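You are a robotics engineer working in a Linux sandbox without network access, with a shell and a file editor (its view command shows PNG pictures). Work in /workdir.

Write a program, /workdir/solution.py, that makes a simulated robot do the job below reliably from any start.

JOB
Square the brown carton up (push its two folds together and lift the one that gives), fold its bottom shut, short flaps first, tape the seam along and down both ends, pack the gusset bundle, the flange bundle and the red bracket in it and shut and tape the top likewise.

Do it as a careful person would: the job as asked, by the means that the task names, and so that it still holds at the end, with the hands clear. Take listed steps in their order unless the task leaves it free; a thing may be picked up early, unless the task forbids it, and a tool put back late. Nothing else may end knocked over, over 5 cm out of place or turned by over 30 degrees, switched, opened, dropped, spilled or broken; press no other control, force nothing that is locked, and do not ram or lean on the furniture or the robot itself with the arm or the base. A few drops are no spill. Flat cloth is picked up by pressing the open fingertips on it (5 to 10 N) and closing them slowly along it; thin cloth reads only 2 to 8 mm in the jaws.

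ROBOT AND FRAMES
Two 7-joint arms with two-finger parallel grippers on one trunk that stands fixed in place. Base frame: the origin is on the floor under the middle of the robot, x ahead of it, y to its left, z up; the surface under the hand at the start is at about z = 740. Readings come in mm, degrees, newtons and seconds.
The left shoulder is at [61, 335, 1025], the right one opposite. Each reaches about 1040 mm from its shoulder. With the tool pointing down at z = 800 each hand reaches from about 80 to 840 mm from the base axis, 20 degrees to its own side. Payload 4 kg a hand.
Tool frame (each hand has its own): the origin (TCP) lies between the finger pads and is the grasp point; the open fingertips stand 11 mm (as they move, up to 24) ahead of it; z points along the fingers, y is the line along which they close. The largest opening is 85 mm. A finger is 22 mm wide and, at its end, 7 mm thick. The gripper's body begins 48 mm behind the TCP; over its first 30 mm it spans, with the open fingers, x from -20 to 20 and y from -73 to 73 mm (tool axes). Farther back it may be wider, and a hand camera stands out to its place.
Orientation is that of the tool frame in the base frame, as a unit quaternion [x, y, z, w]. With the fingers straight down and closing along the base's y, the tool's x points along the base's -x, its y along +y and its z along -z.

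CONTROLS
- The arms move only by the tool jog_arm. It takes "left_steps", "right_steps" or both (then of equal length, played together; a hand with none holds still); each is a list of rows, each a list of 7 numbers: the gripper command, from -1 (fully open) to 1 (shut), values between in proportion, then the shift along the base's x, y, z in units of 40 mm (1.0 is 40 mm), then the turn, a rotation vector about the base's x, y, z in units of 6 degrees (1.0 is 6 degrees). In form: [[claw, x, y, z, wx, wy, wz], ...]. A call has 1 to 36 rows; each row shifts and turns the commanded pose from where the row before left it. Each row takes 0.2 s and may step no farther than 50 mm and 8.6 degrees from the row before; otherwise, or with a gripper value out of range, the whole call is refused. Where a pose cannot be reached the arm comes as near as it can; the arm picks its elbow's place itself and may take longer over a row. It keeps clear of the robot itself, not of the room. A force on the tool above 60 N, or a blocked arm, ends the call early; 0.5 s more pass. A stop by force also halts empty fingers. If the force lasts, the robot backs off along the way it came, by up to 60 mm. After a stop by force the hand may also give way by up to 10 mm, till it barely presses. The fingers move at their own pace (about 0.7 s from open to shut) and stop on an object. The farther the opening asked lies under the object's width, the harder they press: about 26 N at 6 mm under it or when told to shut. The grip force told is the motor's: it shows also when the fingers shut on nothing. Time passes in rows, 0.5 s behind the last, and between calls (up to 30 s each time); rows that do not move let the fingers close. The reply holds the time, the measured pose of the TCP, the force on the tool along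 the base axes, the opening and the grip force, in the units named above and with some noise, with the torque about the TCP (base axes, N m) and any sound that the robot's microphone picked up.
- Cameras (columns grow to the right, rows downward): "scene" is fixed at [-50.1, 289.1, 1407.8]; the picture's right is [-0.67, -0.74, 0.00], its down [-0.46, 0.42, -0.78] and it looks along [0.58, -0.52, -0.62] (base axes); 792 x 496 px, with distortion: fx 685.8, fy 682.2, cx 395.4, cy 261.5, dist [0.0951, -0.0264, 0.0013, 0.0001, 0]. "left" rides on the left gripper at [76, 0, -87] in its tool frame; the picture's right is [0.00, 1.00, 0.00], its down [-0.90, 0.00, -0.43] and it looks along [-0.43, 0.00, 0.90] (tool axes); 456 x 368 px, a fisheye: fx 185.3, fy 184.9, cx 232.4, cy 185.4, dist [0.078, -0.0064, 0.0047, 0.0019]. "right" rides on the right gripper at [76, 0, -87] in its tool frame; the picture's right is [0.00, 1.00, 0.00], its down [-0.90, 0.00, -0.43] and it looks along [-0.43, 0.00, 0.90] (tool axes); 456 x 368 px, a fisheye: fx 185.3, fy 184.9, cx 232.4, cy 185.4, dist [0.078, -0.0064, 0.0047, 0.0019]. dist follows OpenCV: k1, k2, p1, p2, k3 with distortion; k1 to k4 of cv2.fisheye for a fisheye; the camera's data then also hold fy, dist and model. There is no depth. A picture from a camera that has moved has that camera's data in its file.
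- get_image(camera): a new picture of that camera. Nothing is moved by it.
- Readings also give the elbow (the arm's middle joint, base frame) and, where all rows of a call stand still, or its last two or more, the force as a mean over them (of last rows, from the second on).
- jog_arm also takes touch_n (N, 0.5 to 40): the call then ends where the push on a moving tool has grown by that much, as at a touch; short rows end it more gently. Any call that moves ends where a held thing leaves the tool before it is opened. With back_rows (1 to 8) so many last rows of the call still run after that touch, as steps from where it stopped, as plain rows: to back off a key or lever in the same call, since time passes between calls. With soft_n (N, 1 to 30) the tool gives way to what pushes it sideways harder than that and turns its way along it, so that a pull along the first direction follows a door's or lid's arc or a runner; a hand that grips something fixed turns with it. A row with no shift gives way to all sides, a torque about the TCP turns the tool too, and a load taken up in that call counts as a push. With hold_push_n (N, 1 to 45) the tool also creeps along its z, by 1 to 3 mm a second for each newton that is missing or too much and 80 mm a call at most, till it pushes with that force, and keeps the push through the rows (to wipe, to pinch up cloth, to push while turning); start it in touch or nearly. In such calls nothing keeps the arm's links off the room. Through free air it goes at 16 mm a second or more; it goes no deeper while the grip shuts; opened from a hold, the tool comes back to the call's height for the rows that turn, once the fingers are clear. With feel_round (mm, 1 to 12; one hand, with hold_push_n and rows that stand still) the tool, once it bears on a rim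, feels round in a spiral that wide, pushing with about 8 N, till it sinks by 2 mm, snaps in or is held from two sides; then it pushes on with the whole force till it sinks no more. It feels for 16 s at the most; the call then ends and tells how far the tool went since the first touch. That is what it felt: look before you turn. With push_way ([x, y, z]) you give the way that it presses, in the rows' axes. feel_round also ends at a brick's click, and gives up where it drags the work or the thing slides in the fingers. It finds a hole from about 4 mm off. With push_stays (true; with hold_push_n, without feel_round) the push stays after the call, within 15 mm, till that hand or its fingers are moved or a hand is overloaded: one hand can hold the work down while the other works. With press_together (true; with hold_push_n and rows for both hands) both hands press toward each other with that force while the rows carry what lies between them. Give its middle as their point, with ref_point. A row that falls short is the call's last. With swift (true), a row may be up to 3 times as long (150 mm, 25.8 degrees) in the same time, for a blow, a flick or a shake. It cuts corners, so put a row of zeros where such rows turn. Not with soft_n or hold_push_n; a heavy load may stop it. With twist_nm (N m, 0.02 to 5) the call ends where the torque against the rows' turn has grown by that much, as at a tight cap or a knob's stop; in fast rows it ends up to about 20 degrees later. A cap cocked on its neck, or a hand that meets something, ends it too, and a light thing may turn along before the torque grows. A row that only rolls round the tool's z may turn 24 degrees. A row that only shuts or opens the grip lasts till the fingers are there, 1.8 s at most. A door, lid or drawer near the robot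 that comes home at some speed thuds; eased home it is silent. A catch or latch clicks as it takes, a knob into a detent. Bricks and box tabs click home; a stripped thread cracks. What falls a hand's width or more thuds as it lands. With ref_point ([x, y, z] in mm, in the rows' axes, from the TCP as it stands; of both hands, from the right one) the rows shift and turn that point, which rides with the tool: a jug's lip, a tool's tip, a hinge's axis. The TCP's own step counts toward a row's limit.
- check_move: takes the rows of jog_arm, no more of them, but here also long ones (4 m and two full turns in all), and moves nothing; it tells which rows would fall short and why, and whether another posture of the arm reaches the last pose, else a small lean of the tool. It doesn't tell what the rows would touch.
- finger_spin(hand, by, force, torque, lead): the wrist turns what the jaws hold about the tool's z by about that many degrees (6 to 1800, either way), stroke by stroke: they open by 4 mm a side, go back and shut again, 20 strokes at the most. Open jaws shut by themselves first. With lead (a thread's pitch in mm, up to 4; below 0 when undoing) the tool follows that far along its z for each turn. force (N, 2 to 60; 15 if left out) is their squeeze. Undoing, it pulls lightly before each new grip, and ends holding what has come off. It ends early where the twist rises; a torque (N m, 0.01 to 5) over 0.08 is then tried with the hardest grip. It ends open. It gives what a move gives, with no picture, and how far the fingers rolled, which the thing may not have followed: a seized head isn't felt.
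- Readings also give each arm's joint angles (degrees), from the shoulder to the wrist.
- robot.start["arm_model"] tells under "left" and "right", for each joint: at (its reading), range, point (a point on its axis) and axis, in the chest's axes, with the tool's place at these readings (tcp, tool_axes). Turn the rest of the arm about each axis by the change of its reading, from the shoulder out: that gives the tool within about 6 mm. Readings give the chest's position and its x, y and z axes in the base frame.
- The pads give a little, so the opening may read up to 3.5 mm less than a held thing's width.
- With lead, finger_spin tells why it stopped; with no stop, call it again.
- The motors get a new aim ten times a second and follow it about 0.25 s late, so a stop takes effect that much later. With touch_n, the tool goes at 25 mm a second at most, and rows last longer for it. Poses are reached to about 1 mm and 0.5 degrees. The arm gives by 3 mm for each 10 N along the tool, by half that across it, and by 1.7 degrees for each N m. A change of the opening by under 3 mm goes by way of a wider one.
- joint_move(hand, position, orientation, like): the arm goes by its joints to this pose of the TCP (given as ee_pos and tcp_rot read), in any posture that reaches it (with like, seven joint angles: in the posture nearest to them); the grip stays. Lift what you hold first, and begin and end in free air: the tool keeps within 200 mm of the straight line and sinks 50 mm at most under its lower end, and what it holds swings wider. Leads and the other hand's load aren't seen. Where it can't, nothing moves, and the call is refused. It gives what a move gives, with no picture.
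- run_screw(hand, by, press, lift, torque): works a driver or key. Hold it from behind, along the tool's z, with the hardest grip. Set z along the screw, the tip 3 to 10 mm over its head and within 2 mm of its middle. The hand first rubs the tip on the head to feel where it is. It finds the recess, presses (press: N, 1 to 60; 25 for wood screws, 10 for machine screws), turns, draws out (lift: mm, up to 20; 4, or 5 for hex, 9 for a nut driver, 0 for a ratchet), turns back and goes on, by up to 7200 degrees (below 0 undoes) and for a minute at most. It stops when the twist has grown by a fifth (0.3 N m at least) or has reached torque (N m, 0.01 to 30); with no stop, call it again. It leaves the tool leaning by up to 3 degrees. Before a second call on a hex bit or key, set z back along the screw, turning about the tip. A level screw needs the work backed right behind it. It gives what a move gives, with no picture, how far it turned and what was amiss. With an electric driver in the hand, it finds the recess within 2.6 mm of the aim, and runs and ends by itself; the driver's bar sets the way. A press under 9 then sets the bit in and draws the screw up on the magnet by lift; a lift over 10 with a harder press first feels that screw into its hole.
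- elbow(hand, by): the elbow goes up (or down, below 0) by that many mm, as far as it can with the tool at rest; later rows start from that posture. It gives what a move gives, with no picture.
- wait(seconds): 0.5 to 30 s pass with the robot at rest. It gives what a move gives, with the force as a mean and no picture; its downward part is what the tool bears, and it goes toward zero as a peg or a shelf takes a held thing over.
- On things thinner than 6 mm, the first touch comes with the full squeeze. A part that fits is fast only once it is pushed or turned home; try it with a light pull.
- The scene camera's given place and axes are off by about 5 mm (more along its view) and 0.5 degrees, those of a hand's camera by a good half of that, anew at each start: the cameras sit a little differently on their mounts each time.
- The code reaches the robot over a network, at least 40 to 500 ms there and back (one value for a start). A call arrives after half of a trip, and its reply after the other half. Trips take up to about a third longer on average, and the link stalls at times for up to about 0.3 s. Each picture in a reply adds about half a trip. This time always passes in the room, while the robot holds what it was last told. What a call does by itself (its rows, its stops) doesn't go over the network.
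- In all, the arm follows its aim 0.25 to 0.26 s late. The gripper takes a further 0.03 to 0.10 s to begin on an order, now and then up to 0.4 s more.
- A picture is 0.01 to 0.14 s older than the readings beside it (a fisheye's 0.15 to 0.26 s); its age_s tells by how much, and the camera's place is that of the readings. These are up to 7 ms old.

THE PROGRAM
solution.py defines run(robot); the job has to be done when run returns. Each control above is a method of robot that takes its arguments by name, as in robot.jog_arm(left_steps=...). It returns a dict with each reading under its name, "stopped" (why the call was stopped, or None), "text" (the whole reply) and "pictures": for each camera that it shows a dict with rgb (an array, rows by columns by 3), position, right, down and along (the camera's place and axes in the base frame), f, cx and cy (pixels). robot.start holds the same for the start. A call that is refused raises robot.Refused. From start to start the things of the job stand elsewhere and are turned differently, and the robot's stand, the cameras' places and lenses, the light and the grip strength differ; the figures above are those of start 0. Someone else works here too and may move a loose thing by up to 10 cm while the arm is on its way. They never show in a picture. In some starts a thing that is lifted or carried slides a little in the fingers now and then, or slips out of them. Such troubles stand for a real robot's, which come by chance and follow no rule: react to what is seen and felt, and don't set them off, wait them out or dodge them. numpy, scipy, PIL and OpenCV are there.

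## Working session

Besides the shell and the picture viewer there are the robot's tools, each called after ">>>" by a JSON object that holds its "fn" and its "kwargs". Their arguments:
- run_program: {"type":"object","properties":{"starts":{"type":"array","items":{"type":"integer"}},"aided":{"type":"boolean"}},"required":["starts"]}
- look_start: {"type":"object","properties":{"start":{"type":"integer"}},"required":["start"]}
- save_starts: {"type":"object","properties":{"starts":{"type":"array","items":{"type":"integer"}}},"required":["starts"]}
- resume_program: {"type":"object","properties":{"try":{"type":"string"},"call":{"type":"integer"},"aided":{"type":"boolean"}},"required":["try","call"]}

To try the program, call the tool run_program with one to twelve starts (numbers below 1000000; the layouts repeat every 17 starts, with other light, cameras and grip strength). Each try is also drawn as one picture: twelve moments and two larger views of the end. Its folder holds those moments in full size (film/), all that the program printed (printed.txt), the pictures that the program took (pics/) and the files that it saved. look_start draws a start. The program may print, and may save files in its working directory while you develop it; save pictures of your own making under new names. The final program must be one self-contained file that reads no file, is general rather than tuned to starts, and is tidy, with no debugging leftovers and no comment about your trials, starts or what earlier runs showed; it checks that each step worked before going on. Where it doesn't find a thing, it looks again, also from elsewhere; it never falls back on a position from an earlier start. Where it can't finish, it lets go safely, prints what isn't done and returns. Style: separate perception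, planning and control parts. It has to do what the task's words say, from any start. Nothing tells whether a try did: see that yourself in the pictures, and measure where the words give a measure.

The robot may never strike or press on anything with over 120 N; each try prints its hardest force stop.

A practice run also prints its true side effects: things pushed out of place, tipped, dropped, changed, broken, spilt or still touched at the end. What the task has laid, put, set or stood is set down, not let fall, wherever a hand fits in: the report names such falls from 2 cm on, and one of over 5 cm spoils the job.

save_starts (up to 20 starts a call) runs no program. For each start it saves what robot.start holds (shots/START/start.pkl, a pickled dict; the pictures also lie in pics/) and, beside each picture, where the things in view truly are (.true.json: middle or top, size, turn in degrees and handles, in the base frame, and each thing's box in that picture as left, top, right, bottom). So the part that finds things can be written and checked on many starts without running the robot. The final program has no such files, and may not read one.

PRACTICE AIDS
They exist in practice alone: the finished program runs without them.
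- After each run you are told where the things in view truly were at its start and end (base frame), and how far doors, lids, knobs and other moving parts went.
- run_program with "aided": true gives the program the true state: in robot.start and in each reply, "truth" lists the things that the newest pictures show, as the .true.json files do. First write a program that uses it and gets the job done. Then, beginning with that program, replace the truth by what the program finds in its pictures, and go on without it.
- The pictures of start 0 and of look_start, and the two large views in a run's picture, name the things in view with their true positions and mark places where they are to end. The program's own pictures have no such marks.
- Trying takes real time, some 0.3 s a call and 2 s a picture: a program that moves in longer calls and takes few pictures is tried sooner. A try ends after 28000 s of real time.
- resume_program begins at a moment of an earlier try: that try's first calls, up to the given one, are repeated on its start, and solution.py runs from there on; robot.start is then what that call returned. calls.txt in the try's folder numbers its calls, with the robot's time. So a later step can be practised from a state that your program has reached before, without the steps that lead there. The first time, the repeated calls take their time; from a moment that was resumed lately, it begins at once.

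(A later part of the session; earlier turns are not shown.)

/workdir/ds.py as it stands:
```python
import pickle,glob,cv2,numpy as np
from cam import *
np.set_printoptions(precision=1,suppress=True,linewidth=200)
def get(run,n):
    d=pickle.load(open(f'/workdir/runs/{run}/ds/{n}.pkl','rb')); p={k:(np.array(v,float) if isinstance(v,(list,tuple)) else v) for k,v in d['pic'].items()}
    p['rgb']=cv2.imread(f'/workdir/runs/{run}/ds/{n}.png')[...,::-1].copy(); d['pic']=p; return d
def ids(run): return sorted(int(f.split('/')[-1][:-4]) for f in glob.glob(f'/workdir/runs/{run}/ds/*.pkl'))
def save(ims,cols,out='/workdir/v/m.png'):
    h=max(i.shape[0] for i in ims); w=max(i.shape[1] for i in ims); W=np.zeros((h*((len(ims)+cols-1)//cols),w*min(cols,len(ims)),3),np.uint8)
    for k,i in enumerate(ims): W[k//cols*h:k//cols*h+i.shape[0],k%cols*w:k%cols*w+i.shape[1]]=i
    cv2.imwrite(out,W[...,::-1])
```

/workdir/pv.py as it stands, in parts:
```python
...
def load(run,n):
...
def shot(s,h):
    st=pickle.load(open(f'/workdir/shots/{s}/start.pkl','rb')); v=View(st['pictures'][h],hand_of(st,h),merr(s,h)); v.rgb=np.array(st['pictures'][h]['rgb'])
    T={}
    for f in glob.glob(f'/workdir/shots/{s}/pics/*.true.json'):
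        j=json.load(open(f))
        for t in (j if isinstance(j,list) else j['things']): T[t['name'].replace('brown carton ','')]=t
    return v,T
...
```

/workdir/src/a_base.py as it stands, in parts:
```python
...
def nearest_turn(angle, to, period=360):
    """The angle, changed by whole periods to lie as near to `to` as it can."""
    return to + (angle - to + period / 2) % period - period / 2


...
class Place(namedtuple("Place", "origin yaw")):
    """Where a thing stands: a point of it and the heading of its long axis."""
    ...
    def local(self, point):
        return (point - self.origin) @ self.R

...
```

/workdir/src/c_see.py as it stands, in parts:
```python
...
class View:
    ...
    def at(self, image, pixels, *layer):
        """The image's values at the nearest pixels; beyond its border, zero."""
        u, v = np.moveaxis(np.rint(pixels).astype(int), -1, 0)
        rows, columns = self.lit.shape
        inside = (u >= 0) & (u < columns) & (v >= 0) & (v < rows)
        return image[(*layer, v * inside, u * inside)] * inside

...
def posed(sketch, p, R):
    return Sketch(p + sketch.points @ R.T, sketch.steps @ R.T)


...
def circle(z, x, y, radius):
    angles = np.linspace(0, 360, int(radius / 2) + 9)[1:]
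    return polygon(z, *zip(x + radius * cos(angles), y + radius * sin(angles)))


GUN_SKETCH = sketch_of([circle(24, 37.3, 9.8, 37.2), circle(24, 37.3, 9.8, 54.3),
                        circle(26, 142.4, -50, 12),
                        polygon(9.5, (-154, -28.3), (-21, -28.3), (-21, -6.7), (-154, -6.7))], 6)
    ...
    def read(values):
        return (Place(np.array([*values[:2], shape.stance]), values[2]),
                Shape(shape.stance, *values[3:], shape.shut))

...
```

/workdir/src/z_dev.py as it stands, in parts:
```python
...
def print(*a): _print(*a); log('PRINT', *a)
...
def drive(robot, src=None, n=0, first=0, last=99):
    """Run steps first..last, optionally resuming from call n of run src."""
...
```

```bash
cd /workdir; cat src/g_steps.py
```

```text
# =============================================================================================
# The job
# =============================================================================================
OTHER = {"left": "right", "right": "left"}
ATTEMPTS = 5

# act() tries the step; done() looks whether it has worked.
Step = namedtuple("Step", "name act done")


class Worker:
    """What the parts of the job share: the arms, and the carton as it was last seen."""

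    def __init__(self, robot):
        self.arms = Arms(robot)
        self.carton, self.shape = at_height(FOLDING_SPOT, LYING), None

    def search(self, hand, around, find, name):
        """Look down at a point, then at points beside it, till find(view, aside) gives something."""
        for aside in np.array([[0, 0, 0], [-30, 130, 0], [-30, -130, 0], [110, 0, 0], [-110, 0, 0]]):
            self.arms.prepare({OTHER[hand]: [parked(OTHER[hand])],
                               hand: [looking(self.arms.model[hand], around + aside)]})
            found = find(self.arms.view(hand), aside)
            if found:
                return found
        raise Trouble(f"the {name} is not to be seen")

    def look_for_carton(self, *shapes, hand="right"):
        """Find the carton in one of these shapes, the likeliest first."""
        def find(view, aside):
            guess = Place(self.carton.origin + aside / 2, self.carton.yaw)
            return find_carton([view], guess, shapes, 90 if aside.any() else 30)

        self.carton, self.shape = self.search(hand, self.carton.origin, find, "carton")
        return self.shape

    def carton_stayed(self, *hands):
        """Look at the carton from where the hands are: is it about where it was thought to be?"""
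        before = self.carton
        found = find_carton([self.arms.view(hand) for hand in hands], before, [self.shape])
        if not found:
            self.look_for_carton(self.shape, hand="left" if self.arms.holds("right") else "right")
            return False
        self.carton, self.shape = found[0], self.shape._replace(shear=found[1].shear)
        return self.carton.agrees(before, 15, 6)

    def reach_carton(self, plan, spot=None):
        """Bring the hands to the first of the steps plan(), once the carton is seen to stay."""
        for _ in range(3):
            if spot:
                self.slide_to(spot)
            self.arms.prepare(in_turn(plan()))
            if self.carton_stayed(*plan()[0]):
                self.arms.go(plan()[0])
                return plan()[1:]
        raise Trouble("the carton does not stay where it was seen")

    def clamp(self, beside, tight):
        """Come down beside the carton's ends and press on them."""
        self.arms.descend(beside)
        self.arms.play(tight, speed=30)
        if min(END[hand] * self.arms.force(hand) @ self.carton.along for hand in HANDS) < 3:
            self.let_go()
            raise Trouble("the carton is not between the hands")

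    def let_go(self):
        """Part the hands from the carton's ends and lift them past it."""
        left, right = (self.arms.pose(hand).p for hand in HANDS)
        self.carton = at_height(Place((left + right) / 2, heading_of(right - left)), self.shape.stance)
        aims = dict(self.arms.aim)
        apart, above = ({hand: shifted(aims[hand], END[hand] * out * self.carton.along + up * Z)
                         for hand in HANDS} for out, up in ((25, 0), (45, 130)))
        if self.arms.move(apart, speed=40):
            self.arms.go(apart)
        self.arms.go(above)

    def slide_to(self, spot):
        """Slide the standing carton to a spot, unless it is there."""
        goal = at_height(spot, self.shape.stance)
        if self.carton.agrees(goal, 20, 6):
            return

        def plan():
            way = [on_the_way(self.carton, goal, k) for k in np.linspace(0, 1, 7)]
            poses = [(way[0], 138, 115), (way[0], 130, 20), *[(place, 107, 20) for place in way]]
            return [both_hands(clamp_from_above, *pose) for pose in poses]

        beside, tight, *way = self.reach_carton(plan)
        self.clamp(beside, tight)
        self.arms.move(in_turn(way), speed=60, turn=20)
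        self.let_go()


class Forming(Worker):
    """Squaring the carton, standing it up and turning it over, and folding its flaps."""

    def square(self):
        arms = self.arms
        if not self.shape:
            self.look_for_carton(FLAT)
        shear = self.shape.shear

        def plan():
            return [lifted(on_folds(self.carton, shear, -16, -16), 100),
                    on_folds(self.carton, shear, -9, -9), *squaring(self.carton, shear)[0]]

        beside, *raising = self.reach_carton(plan)
        arms.descend(beside)
        arms.play(on_folds(self.carton, shear, *((18, 13) if shear < 10 else (5, 2))), speed=25)
        arms.play(in_turn(raising[:3]), speed=40, rest=2)
        arms.play(in_turn(raising[3:]), speed=60)
        self.carton = squaring(self.carton, shear)[1]
        arms.move({"right": shifted(raising[-1]["right"], 48 * Z + 15 * self.carton.along)}, speed=30)
        arms.move({"right": shifted(arms.aim["right"], 60 * Z),
                   "left": shifted(arms.aim["left"], 100 * Z - 30 * self.carton.along)})

    def is_square(self):
        return self.look_for_carton(*ON_ITS_SIDE).shear > SQUARE_ENOUGH

    def carry(self, stages, spot=None):
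        """Clamp the carton between the hands, take it through stages() and set it down."""
        def clamps(stage, half):
            return both_hands(clamp_from_side, stage[0], half, *stage[1:])

        def plan():
            first, *others = stages()
            return [lifted(clamps((*first[:2], first[2] + 15), 145), 110), clamps(first, 135),
                    *[clamps(stage, 105) for stage in (first, *others)]]

        beside, tight, *way, down = self.reach_carton(plan, spot)
        self.clamp(beside, tight)
        if not self.arms.move(in_turn(way), turn=28):
            self.arms.move(down, speed=15, touch_n=4)
        self.let_go()

    def stand_up(self):
        if self.shape.shear < SQUARE_ENOUGH:
            self.square()
        else:
            self.carry(lambda: standing_up(self.carton, self.shape.shear))

    def is_inverted(self):
        return self.look_for_carton(Shape(INVERTED), *ON_ITS_SIDE).stance == INVERTED

    def turn_over(self):
        if self.shape.stance == LYING:
            self.stand_up()
        else:
            self.carry(lambda: turning_over(self.carton), FOLDING_SPOT)

    def is_upright(self):
        return self.look_for_carton(Shape(UPRIGHT), shut(INVERTED), shut(LYING)).stance == UPRIGHT

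    def fold(self, on_flap, start, angle, rest):
        """Fold two facing flaps past `rest`, hold them there to set the creases, and let go."""
        def steps(first, last):
            angles = np.linspace(first, last, int(abs(last - first) / 12) + 2)
            return [both_hands(on_flap, self.carton, a) for a in angles]

        def plan():
            beside = both_hands(on_flap, self.carton, start, 20)
            return [lifted(beside, 95), beside, *steps(start, angle)]

        beside, *folding = self.reach_carton(plan, FOLDING_SPOT)
        self.arms.descend(beside)
        self.arms.play(in_turn(folding), speed=60)
        self.arms.wait(20)
        self.arms.move(in_turn(steps(angle, rest - 10)), speed=60)
        self.arms.move(lifted(self.arms.aim, 90), speed=150)

    def fold_short(self):
        """The top flaps are not pushed as deep as the bottom ones, for the goods lie under them."""
        deepest = 160 if self.shape.stance == INVERTED else 144
        self.fold(on_short_flap, np.clip(self.shape.short, 0, 70), deepest, SHORT_REST)

    def short_are_folded(self):
        shapes = [Shape(self.shape.stance, 90, short) for short in (SHORT_REST, 60, 30, 0)]
        return self.look_for_carton(*shapes).short > SHORT_REST - 12

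    def fold_long(self):
        self.fold(on_long_flap, np.clip(self.shape.long, 0, 30), 96, LONG_REST)

    def long_are_folded(self):
        shapes = [Shape(self.shape.stance, 90, SHORT_REST, long) for long in (LONG_REST, 25, 0)]
        return self.look_for_carton(*shapes).long > LONG_REST - 11


class Taping(Worker):
    """Taking the tape gun, running it over the seam and putting it back."""

    def __init__(self, robot):
        super().__init__(robot)
        self.gun_near = GUN_SIDE    # where to look for the gun
        self.gun_home = None        # where it was taken from, till it is seen to lie there again
        self.hold = None
        self.light_gap = 20.0
        self.taped = set()          # the stances in which a strip has been laid in one piece

    def tape(self):
        self.slide_to(TAPING_SPOT)
        self.take_gun()
        try:
            self.bring_gun_to_seam()
            self.lay_tape()
        except Trouble:
            self.withdraw()
            raise
        self.put_gun_down()

    def is_taped(self):
        """Look at the seam from above and from both ends; a glare hides tape only in one view."""
        ajar = [Shape(self.shape.stance, 90, SHORT_REST, long) for long in (LONG_REST, 75)]
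        shape = self.look_for_carton(shut(self.shape.stance), *ajar)
        if not (shape.shut and shape.stance in self.taped):
            return False
        from_above = tape_contrasts([self.arms.view("right")], self.carton)
        self.reach_carton(lambda: [both_hands(clamp_from_above, self.carton, 130, 150, FULL_GAP)])
        from_ends = tape_contrasts([self.arms.view(hand) for hand in HANDS], self.carton)
        return np.maximum(from_above, from_ends).min() >= TAPE_CONTRAST

    def return_gun(self):
        if not self.gun_is_back():
            self.take_gun()
            self.put_gun_down()

    def gun_is_back(self):
        if self.gun_home:
            self.note_gun(self.look_for_gun())
        return not self.gun_home

    def look_for_gun(self):
        return self.search("right", self.gun_near, lambda view, _: find_gun(view), "tape gun")

    def note_gun(self, place):
        if place:
            self.gun_near = place.origin
            if place.agrees(self.gun_home, 25, 15):
                self.gun_home = None

    def take_gun(self):
        arms, grip = self.arms, gun_hold(GRIP_SLANT, -48, 4)
        for _ in range(3):
            place = self.look_for_gun()
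            self.gun_near = place.origin
            on_handle = hand_on_gun(gun_on_tip(place, 0), grip, 45)
            arms.prepare({"right": [shifted(on_handle, -110 * on_handle.R[:, 2]), on_handle,
                                    shifted(on_handle, 250 * Z)]})
            seen = find_gun(arms.view("right"))
            if seen and seen.agrees(place, 15, 6):
                break
        else:
            raise Trouble("the tape gun does not stay where it was seen")
        on_handle = hand_on_gun(gun_on_tip(seen, 0), grip, 45)
        arms.go({"right": shifted(on_handle, -60 * on_handle.R[:, 2])})
        arms.descend({"right": on_handle})
        self.grip_lightly()
        self.gun_home, self.hold = self.gun_home or seen, grip
        # In a light grip the gun droops as it is lifted, till its handle rests against the hand.
        arms.play({"right": [hand_on_gun(gun_on_tip(seen, pitch), grip)._replace(R=on_handle.R)
                             for pitch in (10, 20, 29)]}, speed=60)
        arms.grip("right", 0)
        arms.play({"right": shifted(arms.aim["right"], 120 * Z)})
        self.see_hold()

    def grip_lightly(self):
        gap = self.light_gap
        for _ in range(3):
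            self.arms.grip("right", gap)
            if self.arms.squeeze("right") > 7:
                self.light_gap = gap
                return
            gap -= 0.3 * (9 - self.arms.squeeze("right"))
        self.arms.grip("right", 45)
        raise Trouble("the tape gun's handle is not between the fingers")

    def see_hold(self):
        hold = self.arms.holds("right") and find_hold(self.arms.view("right"))
        if not hold:
            raise Trouble("the tape gun is not seen in the hand")
        self.hold = hold

    def put_gun_down(self):
        """Lay the gun where it was taken from, if the hand still has it."""
        arms = self.arms
        if not self.hold:
            return

        def on_tip(share):
            pitch = max(0.0, slant_of(self.hold) - GRIP_SLANT)
            R = hand_on_gun(gun_on_tip(self.gun_home, pitch), self.hold).R
            return hand_on_gun(gun_on_tip(self.gun_home, share * pitch), self.hold)._replace(R=R)

        if arms.holds("right"):
            arms.go({"right": shifted(on_tip(1), 140 * Z)}, turn=30)
        if arms.holds("right"):
            self.hold = find_hold(arms.view("right")) or self.hold
            arms.go({"right": shifted(on_tip(1), 15 * Z)})
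        if arms.holds("right"):
            arms.move({"right": shifted(on_tip(1), -2 * Z)}, speed=30)
            arms.grip("right", self.light_gap)
            arms.move({"right": [on_tip(share) for share in (0.7, 0.4, 0.2, 0.05)]}, speed=50)
        arms.grip("right", 45)
        self.hold, self.gun_near = None, arms.emptied_over["right"]
        if arms.aim["right"].p[2] < BENCH + 100:
            arms.move({"right": shifted(arms.aim["right"], -110 * arms.aim["right"].R[:, 2])})
            self.note_gun(find_gun(arms.view("right")))

    def withdraw(self):
        """Take the gun off the carton, and then the left hand that may be pinning it."""
        arms, hold = self.arms, self.hold
        arms.take_aim_from_readings("right")
        aim = arms.aim["right"]
        along, _, up = self.carton.local(aim.p + aim.R @ hold.R.T @ (ROLLER - hold.p))
        away = shifted(aim, np.clip(along / 6, -20, 20) * self.carton.along + 10 * Z)
        arms.move({"right": [away, shifted(away, Z * max(0.0, 110 - up))]}, speed=60)
        arms.rise("left")

    def hold_shut(self, along):
        """Press both long flaps down with the left hand; that also pins the carton."""
        up = -6
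        for _ in range(6):
            self.arms.play({"left": holding_down(self.carton, along, up)}, speed=50)
            push = self.arms.force("left")[2]
            if push > 14:
                return
            up -= np.clip(17 - push, 2, 8)
        raise Trouble("the left hand does not find the carton's top")

    def leave_top(self, along):
        for up, across in ((30, 0), (60, -130)):
            self.arms.go({"left": holding_down(self.carton, along, up, across)}, speed=100)

    def bring_gun_to_seam(self):
        arms = self.arms
        self.reach_carton(lambda: [{"left": looking(arms.model["left"], self.carton.origin)}])
        if not self.carton.agrees(at_height(TAPING_SPOT, self.shape.stance), 30, 8):
            raise Trouble("the carton has been moved from where it is to be taped")
        arms.prepare({"left": [holding_down(self.carton, 75, 70, -150),
                               holding_down(self.carton, 75, -20)]})
        way = [hand_for_roll(self.carton, roll, self.hold) for roll in TO_SEAM]
        arms.go({"right": way[0]}, turn=30)
        if not arms.holds("right"):
            raise Trouble("the tape gun has slipped out of the hand")
        arms.swing_elbow("right", TAPING_SWIVEL)
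        arms.play({"right": way[1:]}, speed=150, turn=30)
        self.see_hold()
        if slant_of(self.hold) < 35:
            raise Trouble("the tape gun has turned in the fingers")
        arms.go({"right": hand_for_roll(self.carton, TO_SEAM[-1], self.hold)})

    def lay_tape(self):
        arms = self.arms
        arms.go({"left": holding_down(self.carton, 75, 70)})
        self.hold_shut(75)
        arms.wait(1.5)
        roller = Roller(arms, self.carton, self.hold, TO_SEAM[-1])
        roller.press(*FIRST_TAIL)
        arms.heard = ""
        roller.press(*OVER_FIRST_EDGE)
        self.leave_top(75)
        roller.press(*ALONG_SEAM)
        roller.glide(*TO_EDGE)
        arms.go({"left": holding_down(self.carton, 0, 30)})
        self.hold_shut(0)
        roller.glide(*ROUND_EDGE)
        roller.press(*DOWN_SECOND_END)
        if "snap" not in arms.heard:
            self.taped.add(self.shape.stance)
        roller.press(*SECOND_TAIL)
        arms.heard = ""
        for roll in CUTTING:
            roller.press(roll)
            if "snap" in arms.heard:
                break
        roller.glide(FROM_SEAM[0])
        arms.take_aim_from_readings("right")
        self.leave_top(0)
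        arms.go({"left": parked("left")})
        arms.play({"right": [hand_for_roll(self.carton, roll, self.hold) for roll in FROM_SEAM[1:]]},
                  speed=150, turn=30)


class Packing(Worker):
    """Taking the goods and setting them in the carton."""

    def __init__(self, robot):
        super().__init__(robot)
        self.filled = {good.colour: 0.0 for good in GOODS}      # areas seen in the carton
        self.dropped = {}                                       # where a good left the hand

    def pack(self, good):
        self.slide_to(FOLDING_SPOT)
        place, side = self.take_good(good)

        def in_carton(up):
            return in_slot(good, self.carton, side, up)

        try:
            for _ in range(3):
                self.arms.go({"left": in_carton(200)})
                if self.carton_stayed("left"):
                    break
        except Trouble:
            self.set_down(good, partial(on_good, good, place))
            raise
        self.set_down(good, in_carton)

    def is_packed(self, good):
        self.look_for_carton(Shape(UPRIGHT), hand="left")
        area = area_packed(good.colour, self.arms.view("left"), self.carton)
        if area < self.filled[good.colour] + 600:
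            return False
        self.filled[good.colour] = area
        return True

    def take_good(self, good):
        arms, model = self.arms, self.arms.model["left"]

        def find(view, _=None):
            return find_good(good, view, self.carton, self.dropped.get(good))

        for _ in range(3):
            place = self.search("left", self.dropped.get(good, GOODS_SIDE), find, good.name)
            place, side, path = way_to_pack(model, good, place, self.carton)
            arms.prepare({"left": path})
            seen = find(arms.view("left"))
            if seen and good.symmetric:
                seen = Place(seen.origin, nearest_turn(seen.yaw, place.yaw, 180))
            if seen and seen.agrees(place, 15, 8):
                break
        else:
            raise Trouble(f"the {good.name} does not stay where it was seen")
        arms.go({"left": on_good(good, seen, 45, 72)})
        arms.descend({"left": on_good(good, seen)})
        arms.grip("left", 0, rest=5)
        if not arms.holds("left"):
            raise Trouble(f"the {good.name} is not between the fingers")
        arms.move({"left": [on_good(good, seen, 50), model.raised(on_good(good, seen), CARRY_HEIGHT)]})
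        return seen, side

    def set_down(self, good, pose_at):
        """Lower the good through pose_at(height) till it touches, and leave it there."""
        arms = self.arms
        if arms.holds("left"):
            arms.go({"left": pose_at(200)})
        if arms.holds("left"):
            arms.move({"left": [pose_at(95), pose_at(30)]}, speed=80)
        if arms.holds("left"):
            arms.move({"left": pose_at(-8)}, speed=25, touch_n=5)
            arms.move({"left": shifted(arms.aim["left"], Z)._replace(gap=arms.gap("left") + 11)}, rest=4)
        else:
            print(f"The {good.name} has slipped out of the hand.")
            self.dropped[good] = arms.emptied_over["left"]
        arms.move({"left": shifted(arms.aim["left"], -60 * arms.aim["left"].R[:, 2])}, speed=60)
        arms.go({"left": pose_at(200)}, rest=3)


class Job(Forming, Taping, Packing):
    def steps(self):
        return [Step("square the carton up", self.square, self.is_square),
                Step("stand it bottom up", self.stand_up, self.is_inverted),
                *self.closing("bottom"),
                Step("turn it over", self.turn_over, self.is_upright),
                *[Step(f"pack the {good.name}", partial(self.pack, good), partial(self.is_packed, good))
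                  for good in GOODS],
                *self.closing("top")]

    def closing(self, end):
        return [Step(f"fold the short {end} flaps", self.fold_short, self.short_are_folded),
                Step(f"fold the long {end} flaps", self.fold_long, self.long_are_folded),
                Step(f"tape the {end}", self.tape, self.is_taped),
                Step(f"put the tape gun back after the {end}", self.return_gun, self.gun_is_back)]

    def attempt(self, step, part):
        """Run a part of a step, once the gun is out of the hand. Trouble ends with the hands up."""
        try:
            self.put_gun_down()
            return part()
        except (Trouble, self.arms.robot.Refused) as trouble:
            print(f"Trying to {step.name}: {trouble}.")
            self.arms.rise(*HANDS)
            return False

    def perform(self, step):
        for _ in range(ATTEMPTS):
            self.attempt(step, step.act)
            if self.attempt(step, step.done):
                return True
            print(f"Not yet done: {step.name}.")
        return False


def run(robot):
    job = Job(robot)
    steps = job.steps()
    while steps and job.perform(steps[0]):
        steps.pop(0)
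    job.arms.rise(*HANDS)
    if steps:
        print("Not done: " + ", ".join(step.name for step in steps) + ".")
    else:
        print("The carton is packed, shut and taped.")
```

```bash
cd /workdir; cat > t.py <<'E'
def run(robot):
    drive(robot)
E
cat pv.py; cat sm.sh show.sh fakeall.sh; ls runs | tail -15; ls runs/060_start52; grep -E "^===|@|PRINT" runs/060_start52/log.txt | head -20; head -30 runs/060_start52/log.txt | cut -c1-260
```

```text
"""dev helpers for perception"""
import sys,glob,time,pickle,json; sys.path.insert(0,'/workdir')
exec(''.join(open(f).read() for f in sorted(glob.glob('/workdir/src/[a-e]_*.py'))))
import ds
from ds import get,ids,save
RUNS=['055_start0','055_start1','055_start7','055_start8','055_start9','055_start14']
def hand_of(r,h): return Pose(np.array(r[h+'_ee_pos']),Rotation.from_quat(r[h+'_tcp_rot']).as_matrix(),r[h+'_opening'])
import re,functools
@functools.lru_cache(None)
def mount(run,h):
    s=int(run.split('start')[1]); st=pickle.load(open(f'/workdir/shots/{s}/start.pkl','rb')); p=st['pictures'][h]; H=hand_of(st,h)
    C=np.array([p[k] for k in ('right','down','along')]); return C@(H.p-p['position']), C@H.R
@functools.lru_cache(None)
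def merr(s,h):
    try: C=pickle.load(open('/tmp/merr.pkl','rb'))
    except Exception: C={}
    if (s,h) not in C:
        st=pickle.load(open(f'/workdir/shots/{s}/start.pkl','rb')); C[s,h]=mount_error(st['pictures'][h],hand_of(st,h)); pickle.dump(C,open('/tmp/merr.pkl','wb'))
    return C[s,h]
def ortho(v,place,xr,yr,z,res):
    xs=np.arange(xr[0],xr[1],res); ys=np.arange(yr[0],yr[1],res)
    P=place.origin+Z*z+xs[None,:,None]*place.along-ys[:,None,None]*place.across
    uv=v.pixels(P).astype(np.float32); return cv2.remap(v.rgb,uv[...,0],uv[...,1],cv2.INTER_CUBIC)
def load(run,n):
    d=get(run,n); h=d['camera']; p=d['pic']
    if d.get('hand'): hand=Pose(*d['hand'])
    else:
        gap=85
        for l in open(f'/workdir/runs/{run}/log.txt'):
            m=re.match(r'\[(\d+)\]',l)
            if m and int(m[1])>n: break
            m=re.search(r'\| '+h[0]+r' \[[^|]*? g(-?\d+)/',l)
            if m: gap=int(m[1])
        o,R=mount(run,h); C=np.array([p[k] for k in ('right','down','along')]); hand=Pose(p['position']+C.T@o,C.T@R,gap)
    v=View(p,hand,d['error'] if 'error' in d else merr(int(run.split('start')[1]),h)); v.rgb=p['rgb']; v.d=d; v.T=d['truth']; v.guess=Place(*d['carton']); return v
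def shot(s,h):
    st=pickle.load(open(f'/workdir/shots/{s}/start.pkl','rb')); v=View(st['pictures'][h],hand_of(st,h),merr(s,h)); v.rgb=np.array(st['pictures'][h]['rgb'])
    T={}
    for f in glob.glob(f'/workdir/shots/{s}/pics/*.true.json'):
        j=json.load(open(f))
        for t in (j if isinstance(j,list) else j['things']): T[t['name'].replace('brown carton ','')]=t
    return v,T
def true_carton(T, guess):
    P = lambda k, f='centre': np.array(T[k][f], float)
    shear = next((v for v in (T.get('left wall', {}).get('now'), T.get('right wall', {}).get('now'), 180 - T['back wall']['now'] if 'back wall' in T else None) if v is not None), None)
    if 'brown carton' not in T: return None
    b = T['brown carton']; yaw = nearest_turn(b['yaw'], guess.yaw, 180)
    if b['tilt'] < 45: return Place(np.array([*b['centre'][:2], BENCH]), yaw), Shape(LYING, 2.0 if shear is None else shear)
    z = b['centre'][2]; end = 'bottom' if z > 830 else 'top'
    sh=90.0 if shear is None else shear
    if end=='top': sh=180-sh
    o = P('brown carton') + (heading(yaw + 90) * 77 + heading(yaw)*75*cos(sh)) * (1 if end == 'bottom' else -1)
    if 'left wall' in T and 'right wall' in T: o = (P('left wall') + P('right wall')) / 2
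    ang = lambda ks: (lambda v: float(np.mean(v)) if v else None)([T[f'{k} {end} flap']['now'] for k in ks if f'{k} {end} flap' in T])
    s, l = ang(('left', 'right')), ang(('front', 'back')); st=INVERTED if end=='bottom' else UPRIGHT
    return Place(np.array([*o[:2],st]), yaw), Shape(st, sh, 90.0 if s is None else s, 0.0 if l is None else l, bool(l and l>80))
def overlay(v,sk,k=2,col=(0,255,255),im=None,text=None,allp=False):
    if im is None: im=cv2.resize(v.rgb,None,fx=k,fy=k,interpolation=cv2.INTER_CUBIC)
    seen=v.sees(sk)|allp
    for p in v.pixels(sk.points[seen]): cv2.circle(im,(int((p[0]+.5)*k),int((p[1]+.5)*k)),1 if k>1 else 0,col,-1)
    if text: cv2.putText(im,text,(2,14),0,.5,(255,255,0),1)
    return im
#!/bin/bash
# sm.sh run-prefix...: steps, stops and prints only
for r in "$@"; do for d in /workdir/runs/${r}*; do echo "## $(basename $d)"; grep -E "^===|!!|PRINT|REFUSED|Error|File" $d/log.txt | grep -v "heard: rip$" | sed -E 's/ q\[[^]]*\]//g' | cut -c1-${W:-210}; done; done
show () 
{ 
    sed -E 's/ q\[[^]]*\]//g; s/<lay_tape//; s/; the commanded.*//' runs/$1/log.txt | awk -v a=$2 -v b=$3 'match($0,/^\[([0-9]+)\]/){n=substr($0,2,RLENGTH-2)+0} n>=a && n<=b' | cut -c1-${4:-140}
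}
#!/bin/bash
cd /workdir; L=${@:-0 1 2 3 4 5 6 7 8 9 10 11 12 13 14 15 16}
for n in $L; do echo $n; done | xargs -P2 -I{} sh -c 'python3 fake.py {} > /tmp/fk{}.txt 2>&1'; for n in $L; do echo "#$n $(tail -3 /tmp/fk$n.txt | cut -c1-32 | tr '\n' ' ')"; head -n -3 /tmp/fk$n.txt | cut -c1-190 | grep -v "packed, shut" | tail -6; done
058_start43
058_start50
059_start39
060_start51
060_start52
060_start53
060_start54
060_start55
060_start56
060_start57
060_start58
060_start59
060_start60
060_start61
060_start62
calls.txt
ds
film
film.png
log.txt
pics
printed.txt
solution.py
st
=== step 0 square the carton up from call 0
   @4 carton [[0.88]] [ 366 -202  740] -96.6 [2 0 0 0] 
   @9 carton [[0.94]] [ 366 -202  740] -96.7 [2 0 0 0]  ERR [-3  0  0] 0.3 [2 0 0]
PRINT Trying to square the carton up: something is in the way of the fingers.
   @15 carton [[0.86, 0.76]] [ 365 -202  740] -96.5 [2 0 0 0]  ERR [-3  0  0] 0.5 [2 0 0]
PRINT Not yet done: square the carton up.
=== step 0 square the carton up from call 15
   @19 carton [[0.93]] [ 366 -202  740] -96.7 [2 0 0 0]  ERR [-3  0  0] 0.3 [2 0 0]
PRINT Trying to square the carton up: something is in the way of the fingers.
   @25 carton [[0.87, 0.77]] [ 365 -202  740] -96.4 [2 0 0 0]  ERR [-3  0  0] 0.6 [2 0 0]
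PRINT Not yet done: square the carton up.
=== step 0 square the carton up from call 25
   @29 carton [[0.94]] [ 366 -203  740] -96.7 [2 0 0 0]  ERR [-2  0  0] 0.3 [2 0 0]
PRINT Trying to square the carton up: something is in the way of the fingers.
   @35 carton [[0.86, 0.76]] [ 366 -202  740] -96.6 [2 0 0 0]  ERR [-3  0  0] 0.4 [2 0 0]
PRINT Not yet done: square the carton up.
=== step 0 square the carton up from call 35
   @39 carton [[0.94]] [ 366 -201  740] -96.4 [2 0 0 0]  ERR [-4  0  0] 0.6 [2 0 0]
PRINT Trying to square the carton up: something is in the way of the fingers.
   @45 carton [[0.87, 0.77]] [ 366 -202  740] -96.5 [2 0 0 0]  ERR [-3  0  0] 0.5 [2 0 0]
mount {'left': array([ 1.1, -0.1, -3.4]), 'right': array([ 4.9, -1.1, -3.7])}
=== step 0 square the carton up from call 0
[1] search<look_for_carton 2s | l [375 -9 1073] F[-0.4 -0.5 -0.8] g85/0 q[45 21 -2 76 1 84 132] | r [515 -372 1076] F[0. -0.5 0. ] g85/0 q[33 28 64 78 -25 89 -152] 
[2] search<look_for_carton joint_move 10s | r [397 -211 1075] F[0.7 0.2 0.3] g85/0 q[-31 15 -64 92 14 81 -14] 
[3] search<look_for_carton 16s | l [400 145 1074] F[0. -0.1 -0.8] g85/0 q[54 11 32 90 -6 80 -22] | r [397 -211 1075] F[0.6 -0.2 -0.4] g85/0 q[-31 15 -64 92 14 81 -14] 
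   @4 carton [[0.88]] [ 366 -202  740] -96.6 [2 0 0 0] 
[5] reach_carton<square joint_move 24s | l [382 -66 1075] F[-0.3 0. 0. ] g85/0 q[47 28 -7 64 3 88 -136] 
[6] reach_carton<square 29s | l [382 -65 1075] F[0. -0.2 0.1] g30/0 q[47 28 -7 64 3 88 -136] | r [334 -488 1075] F[0.6 0. 0.1] g30/0 q[-63 2 -34 99 1 79 -68] 
[7] reach_carton<square 31s | l [382 -65 866] F[0.5 0.2 -0.5] g30/0 q[47 38 -6 88 5 54 -138] | r [334 -487 865] F[-0.1 -0.6 0.5] g30/0 q[-56 21 -33 125 18 39 -86] 
   @9 carton [[0.94]] [ 366 -202  740] -96.7 [2 0 0 0]  ERR [-3  0  0] 0.3 [2 0 0]
[10] reach_carton<square 35s | l [382 -66 865] F[-0.1 0.2 0.4] g30/0 q[47 38 -6 88 5 54 -138] | r [332 -488 865] F[-0.3 0.6 0.6] g30/0 q[-57 21 -33 125 18 39 -86] 
[11] square 40s | l [381 -73 774] F[0.6 1. 1.1] g30/0 q[49 46 -5 91 5 43 -139] | r [332 -481 771] F[1. 0.6 -0.4] g30/0 q[-43 34 -19 131 32 19 -100] !! stopped in row 7 (left hand): the force on the tool changed by as much as was asked; the commanded pose now l
PRINT Trying to square the carton up: something is in the way of the fingers.
[12] 42s | l [381 -74 1074] F[-0.3 -0.2 -0.5] g30/0 q[48 29 -6 63 3 88 -137] | r [334 -481 1075] F[1.2 0.2 0.4] g30/0 q[-65 2 -37 100 1 78 -69] 
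[13] search<look_for_carton joint_move 46s | r [354 -207 1075] F[-0.1 0.6 0.1] g30/0 q[-47 14 -83 98 14 80 -15] 
[14] search<look_for_carton 49s | l [400 144 1076] F[1.2 0.5 0.1] g30/0 q[16 11 -16 89 3 80 -32] | r [354 -207 1075] F[0.3 -0.7 0.3] g85/0 q[-47 14 -83 98 14 80 -15] 
   @15 carton [[0.86, 0.76]] [ 365 -202  740] -96.5 [2 0 0 0]  ERR [-3  0  0] 0.5 [2 0 0]
PRINT Not yet done: square the carton up.
=== step 0 square the carton up from call 15
[16] reach_carton<square 58s | l [381 -67 1074] F[0.7 -0.6 0.1] g30/0 q[48 28 -5 64 3 88 -136] | r [332 -486 1074] F[0.5 -0.3 -0.4] g30/0 q[-98 8 -75 99 7 79 -75] 
[17] reach_carton<square 60s | l [380 -67 865] F[0.1 -0.4 -0.5] g30/0 q[47 38 -6 88 5 54 -138] | r [332 -487 865] F[0.1 -0.8 -0.6] g30/0 q[-71 28 -55 125 33 43 -102] 
   @19 carton [[0.93]] [ 366 -202  740] -96.7 [2 0 0 0]  ERR [-3  0  0] 0.3 [2 0 0]
[20] reach_carton<square 64s | l [381 -67 865] F[-0.5 0.4 0.4] g30/0 q[47 38 -6 88 5 54 -138] | r [332 -487 865] F[-0.1 -0.3 -0.2] g30/0 q[-71 28 -55 125 33 43 -102] 
[21] square 69s | l [382 -73 774] F[-0.9 -0.6 0.3] g30/0 q[49 46 -4 91 5 43 -138] | r [331 -481 770] F[-0.1 -0.1 0.6] g30/0 q[-54 38 -34 131 52 26 -120] !! stopped in row 7 (left hand): the force on the tool changed by as much as was asked; the commanded pose 
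PRINT Trying to square the carton up: something is in the way of the fingers.
[22] 71s | l [382 -73 1073] F[0.5 -0.1 -0.8] g30/0 q[49 29 -5 63 2 88 -136] | r [331 -479 1075] F[0.1 0.3 -0.5] g30/0 q[-100 5 -75 100 5 78 -72] 
[23] search<look_for_carton joint_move 75s | r [353 -207 1075] F[0.8 -0.1 1. ] g30/0 q[-47 14 -83 98 14 81 -15] 
[24] search<look_for_carton 78s | l [399 145 1074] F[0.1 -0.7 0.2] g30/0 q[17 11 -14 89 2 80 -31] | r [353 -207 1075] F[-0.3 0.7 0.8] g85/0 q[-47 14 -83 98 14 80 -15] 
   @25 carton [[0.87, 0.77]] [ 365 -202  740] -96.4 [2 0 0 0]  ERR [-3  0  0] 0.6 [2 0 0]
PRINT Not yet done: square the carton up.
```

```bash
cd /workdir; cat lay.py; ls shots shots/11 shots/11/pics; python3 -c "
import json,glob
for f in glob.glob('shots/11/**/*scene*.true.json',recursive=True):
    d=json.load(open(f))
    for t in (d if isinstance(d,list) else d.get('things',d)): print(t)
"
```

```text
import sys,pickle,json,glob; sys.path.insert(0,'/workdir')
from dev import *
def layout(s):
    T={}
    for f in glob.glob(f'/workdir/shots/{s}/pics/*.true.json'):
        for t in json.load(open(f))['things']: T[t['name'].replace('brown carton ','')]=t
    return T
def arms(s=0):
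    st=pickle.load(open(f'/workdir/shots/{s}/start.pkl','rb')); return {h:Arm(st,h) for h in ('left','right')}
shots:
0
1
10
11
12
13
14
15
16
17
18
19
2
20
21
22
23
24
25
26
27
28
29
3
30
31
32
33
34
35
36
4
5
6
7
8
9

shots/11:
pics
start.pkl

shots/11/pics:
000_left.json
000_left.png
000_left.true.json
000_right.json
000_right.png
000_right.true.json
000_scene.json
000_scene.png
000_scene.true.json
{'name': 'brown carton', 'centre': [533.0, -166.0, 742.0], 'size': [220.0, 96.0, 4.0], 'yaw': -83.0, 'tilt': 0, 'foot_top_z': [740.0, 743.0], 'box': [345, 308, 399, 316]}
{'name': 'gusset bundle', 'centre': [536.0, 22.0, 754.0], 'size': [80.0, 50.0, 18.0], 'yaw': -3.0, 'tilt': 0, 'foot_top_z': [745.0, 763.0], 'box': [332, 320, 376, 356]}
{'name': 'brown carton inside', 'top': [491.0, -170.0, 818.0], 'size': [208.0, 138.0], 'yaw': -83.0}
{'name': 'flange bundle', 'centre': [541.0, 117.0, 757.0], 'size': [86.0, 48.0, 24.0], 'yaw': -3.0, 'tilt': 0, 'foot_top_z': [745.0, 769.0], 'box': [305, 362, 355, 394]}
{'name': 'red bracket', 'centre': [545.0, 212.0, 763.0], 'size': [80.0, 48.0, 36.0], 'yaw': -3.0, 'tilt': 0, 'foot_top_z': [745.0, 781.0], 'box': [279, 401, 338, 448]}
{'name': 'brown carton back wall', 'centre': [550.0, -315.0, 751.0], 'moves': 'turns', 'axis': [-0.99, -0.12, 0.0], 'pivot': [563.0, -424.0, 749.0], 'now': 178.0, 'shut_open': [90.0, 0.0], 'box': [376, 191, 421, 258]}
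{'name': 'brown carton back top flap', 'centre': [636.0, -305.0, 751.0], 'handles': [[665.0, -301.0, 751.0]], 'moves': 'turns', 'axis': [-0.12, 0.99, 0.0], 'pivot': [598.0, -309.0, 751.0], 'now': -0.0, 'shut_open': [90.0, 0.0], 'box': [325, 192, 362, 252]}
{'name': 'brown carton back bottom flap', 'centre': [464.0, -324.0, 751.0], 'handles': [[439.0, -363.0, 751.0]], 'moves': 'turns', 'axis': [0.12, -0.99, 0.0], 'pivot': [502.0, -320.0, 751.0], 'now': 0.0, 'shut_open': [90.0, 0.0], 'box': [409, 193, 455, 261]}
{'name': 'brown carton front top flap', 'centre': [619.0, -156.0, 742.0], 'handles': [[648.0, -152.0, 742.0]], 'moves': 'turns', 'axis': [0.12, -0.99, 0.0], 'pivot': [581.0, -160.0, 742.0], 'now': 0.0, 'shut_open': [90.0, 0.0], 'box': [307, 250, 354, 310]}
{'name': 'brown carton left wall', 'centre': [529.0, -131.0, 748.0], 'moves': 'turns', 'axis': [-0.99, -0.12, 0.0], 'pivot': [537.0, -205.0, 749.0], 'now': 2.0, 'shut_open': [90.0, 0.0], 'box': [348, 255, 406, 315]}
{'name': 'brown carton front bottom flap', 'centre': [447.0, -176.0, 742.0], 'handles': [[413.0, -144.0, 742.0]], 'moves': 'turns', 'axis': [-0.12, 0.99, 0.0], 'pivot': [485.0, -171.0, 742.0], 'now': 0.0, 'shut_open': [90.0, 0.0], 'box': [398, 245, 449, 319]}
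{'name': 'brown carton left top flap', 'centre': [611.0, -121.0, 748.0], 'handles': [[640.0, -118.0, 748.0]], 'moves': 'turns', 'axis': [-0.12, 0.99, -0.03], 'pivot': [573.0, -126.0, 748.0], 'now': 0.0, 'shut_open': [90.0, 0.0], 'box': [309, 251, 361, 308]}
{'name': 'carton leaflet', 'centre': [805.0, -285.0, 873.0], 'size': [420.0, 193.0, 265.0], 'yaw': -101.0, 'tilt': 0, 'foot_top_z': [740.0, 1005.0], 'box': [160, 55, 347, 290]}
{'name': 'brown carton left bottom flap', 'centre': [447.0, -140.0, 748.0], 'handles': [[420.0, -167.0, 749.0]], 'moves': 'turns', 'axis': [0.12, -0.99, 0.03], 'pivot': [485.0, -136.0, 748.0], 'now': 0.0, 'shut_open': [90.0, 0.0], 'box': [395, 258, 444, 317]}
{'name': 'green goods tray', 'centre': [541.0, 117.0, 745.0], 'size': [140.0, 300.0, 11.0], 'yaw': -3.0, 'tilt': 0, 'foot_top_z': [740.0, 751.0], 'box': [255, 310, 395, 470]}
{'name': 'red tape gun', 'centre': [469.0, -629.0, 769.0], 'size': [307.0, 125.0, 58.0], 'yaw': 17.0, 'tilt': 0, 'foot_top_z': [740.0, 798.0], 'handles': [[385.0, -674.0, 769.0]], 'box': [409, 122, 523, 165]}
```

```bash
cd /workdir; cat > /tmp/a.py <<'E'
exec(open('/workdir/pv.py').read())
ims=[]
for run,n in (('060_start52',8),('060_start62',8)):
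    v=load(run,n); ims.append(cv2.resize(v.rgb,None,fx=1.6,fy=1.6,interpolation=cv2.INTER_CUBIC))
cv2.imwrite('v/m.png',np.hstack(ims)[...,::-1])
E
python3 /tmp/a.py; grep -E "square" runs/060_start57/log.txt | sed -E 's/ q\[[^]]*\]//g' | cut -c1-200 | head -20
```

```text
=== step 0 square the carton up from call 0
[4] reach_carton<square 14s | l [436 -58 1074] F[-0.1 0.4 -0.5] g30/0 | r [375 -478 1073] F[0.6 0.3 0. ] g30/0 
[5] reach_carton<square 16s | l [437 -58 866] F[0.2 -1. -0.3] g30/0 | r [376 -476 864] F[0.1 0.3 0. ] g30/0 
[8] reach_carton<square 21s | l [436 -62 865] F[-0.2 -0.5 -0.5] g30/0 | r [375 -481 863] F[0.3 -0.7 0.6] g30/0 
[9] square 26s | l [435 -71 764] F[0.5 -0.4 -0.2] g30/0 | r [375 -476 765] F[-0.7 1.4 -0.1] g30/0 
[10] square 29s | l [435 -80 764] F[3.3 24.1 7. ] g30/1 | r [378 -466 765] F[-3.4 -25.1 0.6] g30/0 
[11] square 31s | l [434 -86 764] F[1.9 12.3 2.9] g30/1 | r [378 -466 810] F[-1. -10.5 1.5] g30/0 
[12] square 38s | l [416 -199 763] F[1.2 5. -5.5] g30/0 | r [393 -348 887] F[0.1 -8.6 24.8] g30/0 
[13] square 41s | r [393 -357 925] F[-0.6 0.1 -0.3] g30/0 
[14] square 43s | l [420 -171 865] F[0.8 -0.6 0.1] g30/0 | r [393 -357 985] F[-0.4 0.7 0.9] g30/0 
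```

View /workdir/v/m.png

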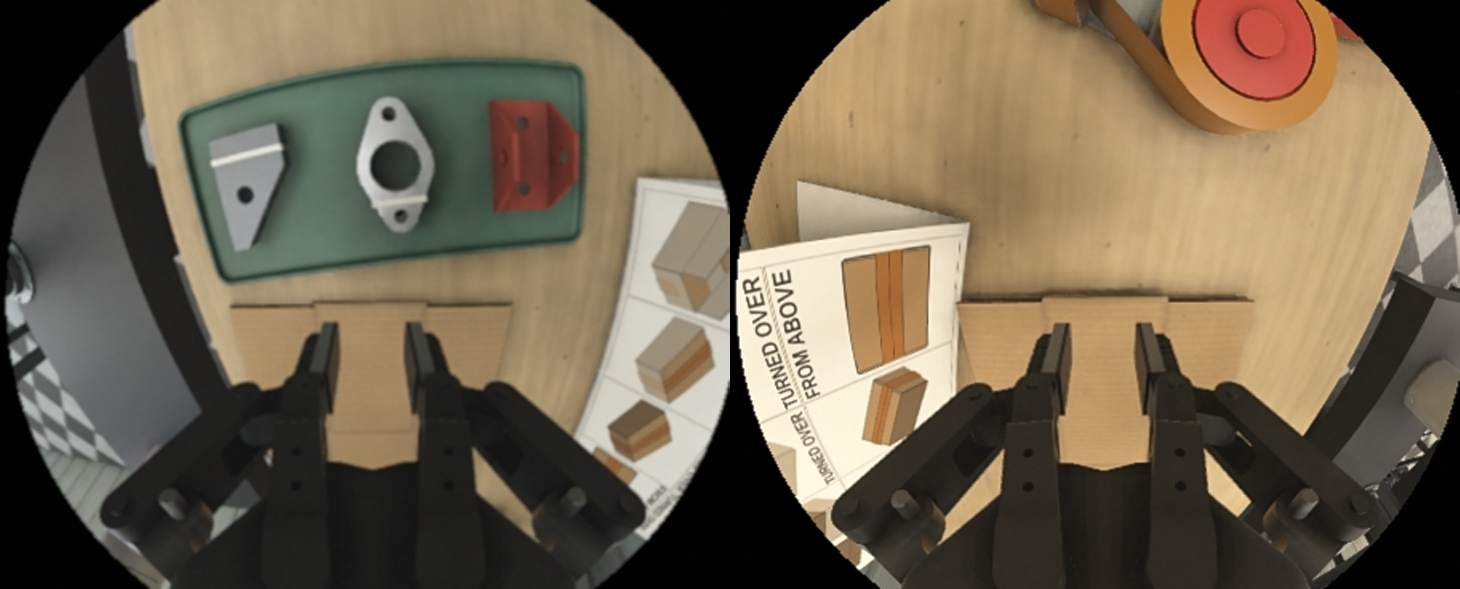

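```bash
cd /workdir; cat > /tmp/a.py <<'E'
exec(open('/workdir/pv.py').read())
import matplotlib
E
python3 /tmp/a.py 2>&1 | tail -1
cat > /tmp/a.py <<'E'
exec(open('/workdir/pv.py').read())
tiles=[]
for s in range(17):
    v,T=shot(s,'left')
    if 'brown carton' not in T: print(s,'no carton'); continue
    c=Place(np.array([*T['brown carton']['centre'][:2],740.]),nearest_turn(T['brown carton']['yaw'],-90,180))
    im=np.full((230,430,3),255,np.uint8); k=0.42
    def px(p): l=c.local(np.array([p[0],p[1],740.])); return (int(190+l[0]*k),int(130-l[1]*k))
    def poly(pl,pts,col): cv2.polylines(im,[np.array([px(pl.at(*q)) for q in pts])],True,col,1)
    poly(c,[(-112,-124),(262,-124),(262,124),(-112,124)],(150,100,0))
    for a in (-130,280): poly(c,[(a-11,-22),(a+11,-22),(a+11,22),(a-11,22)],(0,0,0))
    for name,col in (('green goods tray',(0,150,0)),('carton leaflet',(120,120,120)),('gusset bundle',(0,0,200)),('flange bundle',(0,0,200)),('red bracket',(200,0,0))):
        t=T.get(name)
        if t: pl=Place(np.array(t['centre'],float),t['yaw']); a,b=np.array(t['size'][:2])/2; poly(pl,[(-a,-b),(a,-b),(a,b),(-a,b)],col)
    t=T.get('red tape gun'); d=None
    if t:
        pl=Place(np.array(t['centre'],float),t['yaw']); P=posed(GUN_SKETCH,pl.origin,pl.R).points
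        for p in P: cv2.circle(im,px(p),0,(255,0,0),-1)
        L=np.array([c.local(p) for p in P]); m=np.abs(L[:,1])<24; m2=np.abs(L[:,1])<124
        d=(round(L[m,0].min()-262) if m.any() else None, round(L[m2,0].min()-262))
    cv2.line(im,px([285,600]),px([285,-900]),(0,0,0),1)
    cv2.putText(im,f'{s} {d}',(2,14),0,.5,(0,0,0),1); tiles.append(im); print(s,d)
tiles+= [np.zeros_like(tiles[0])]*(20-len(tiles))
cv2.imwrite('v/m.png',np.vstack([np.hstack(tiles[i:i+4]) for i in range(0,20,4)])[...,::-1])
E
python3 /tmp/a.py
```

```text
ModuleNotFoundError: No module named 'matplotlib'
0 None
1 (55, 22)
2 (75, 72)
3 no carton
4 (62, 44)
5 no carton
6 no carton
7 None
8 no carton
9 no carton
10 (75, 54)
11 (205, 119)
12 (211, 211)
13 (213, 111)
14 (35, 22)
15 (136, 89)
16 (None, 85)
```

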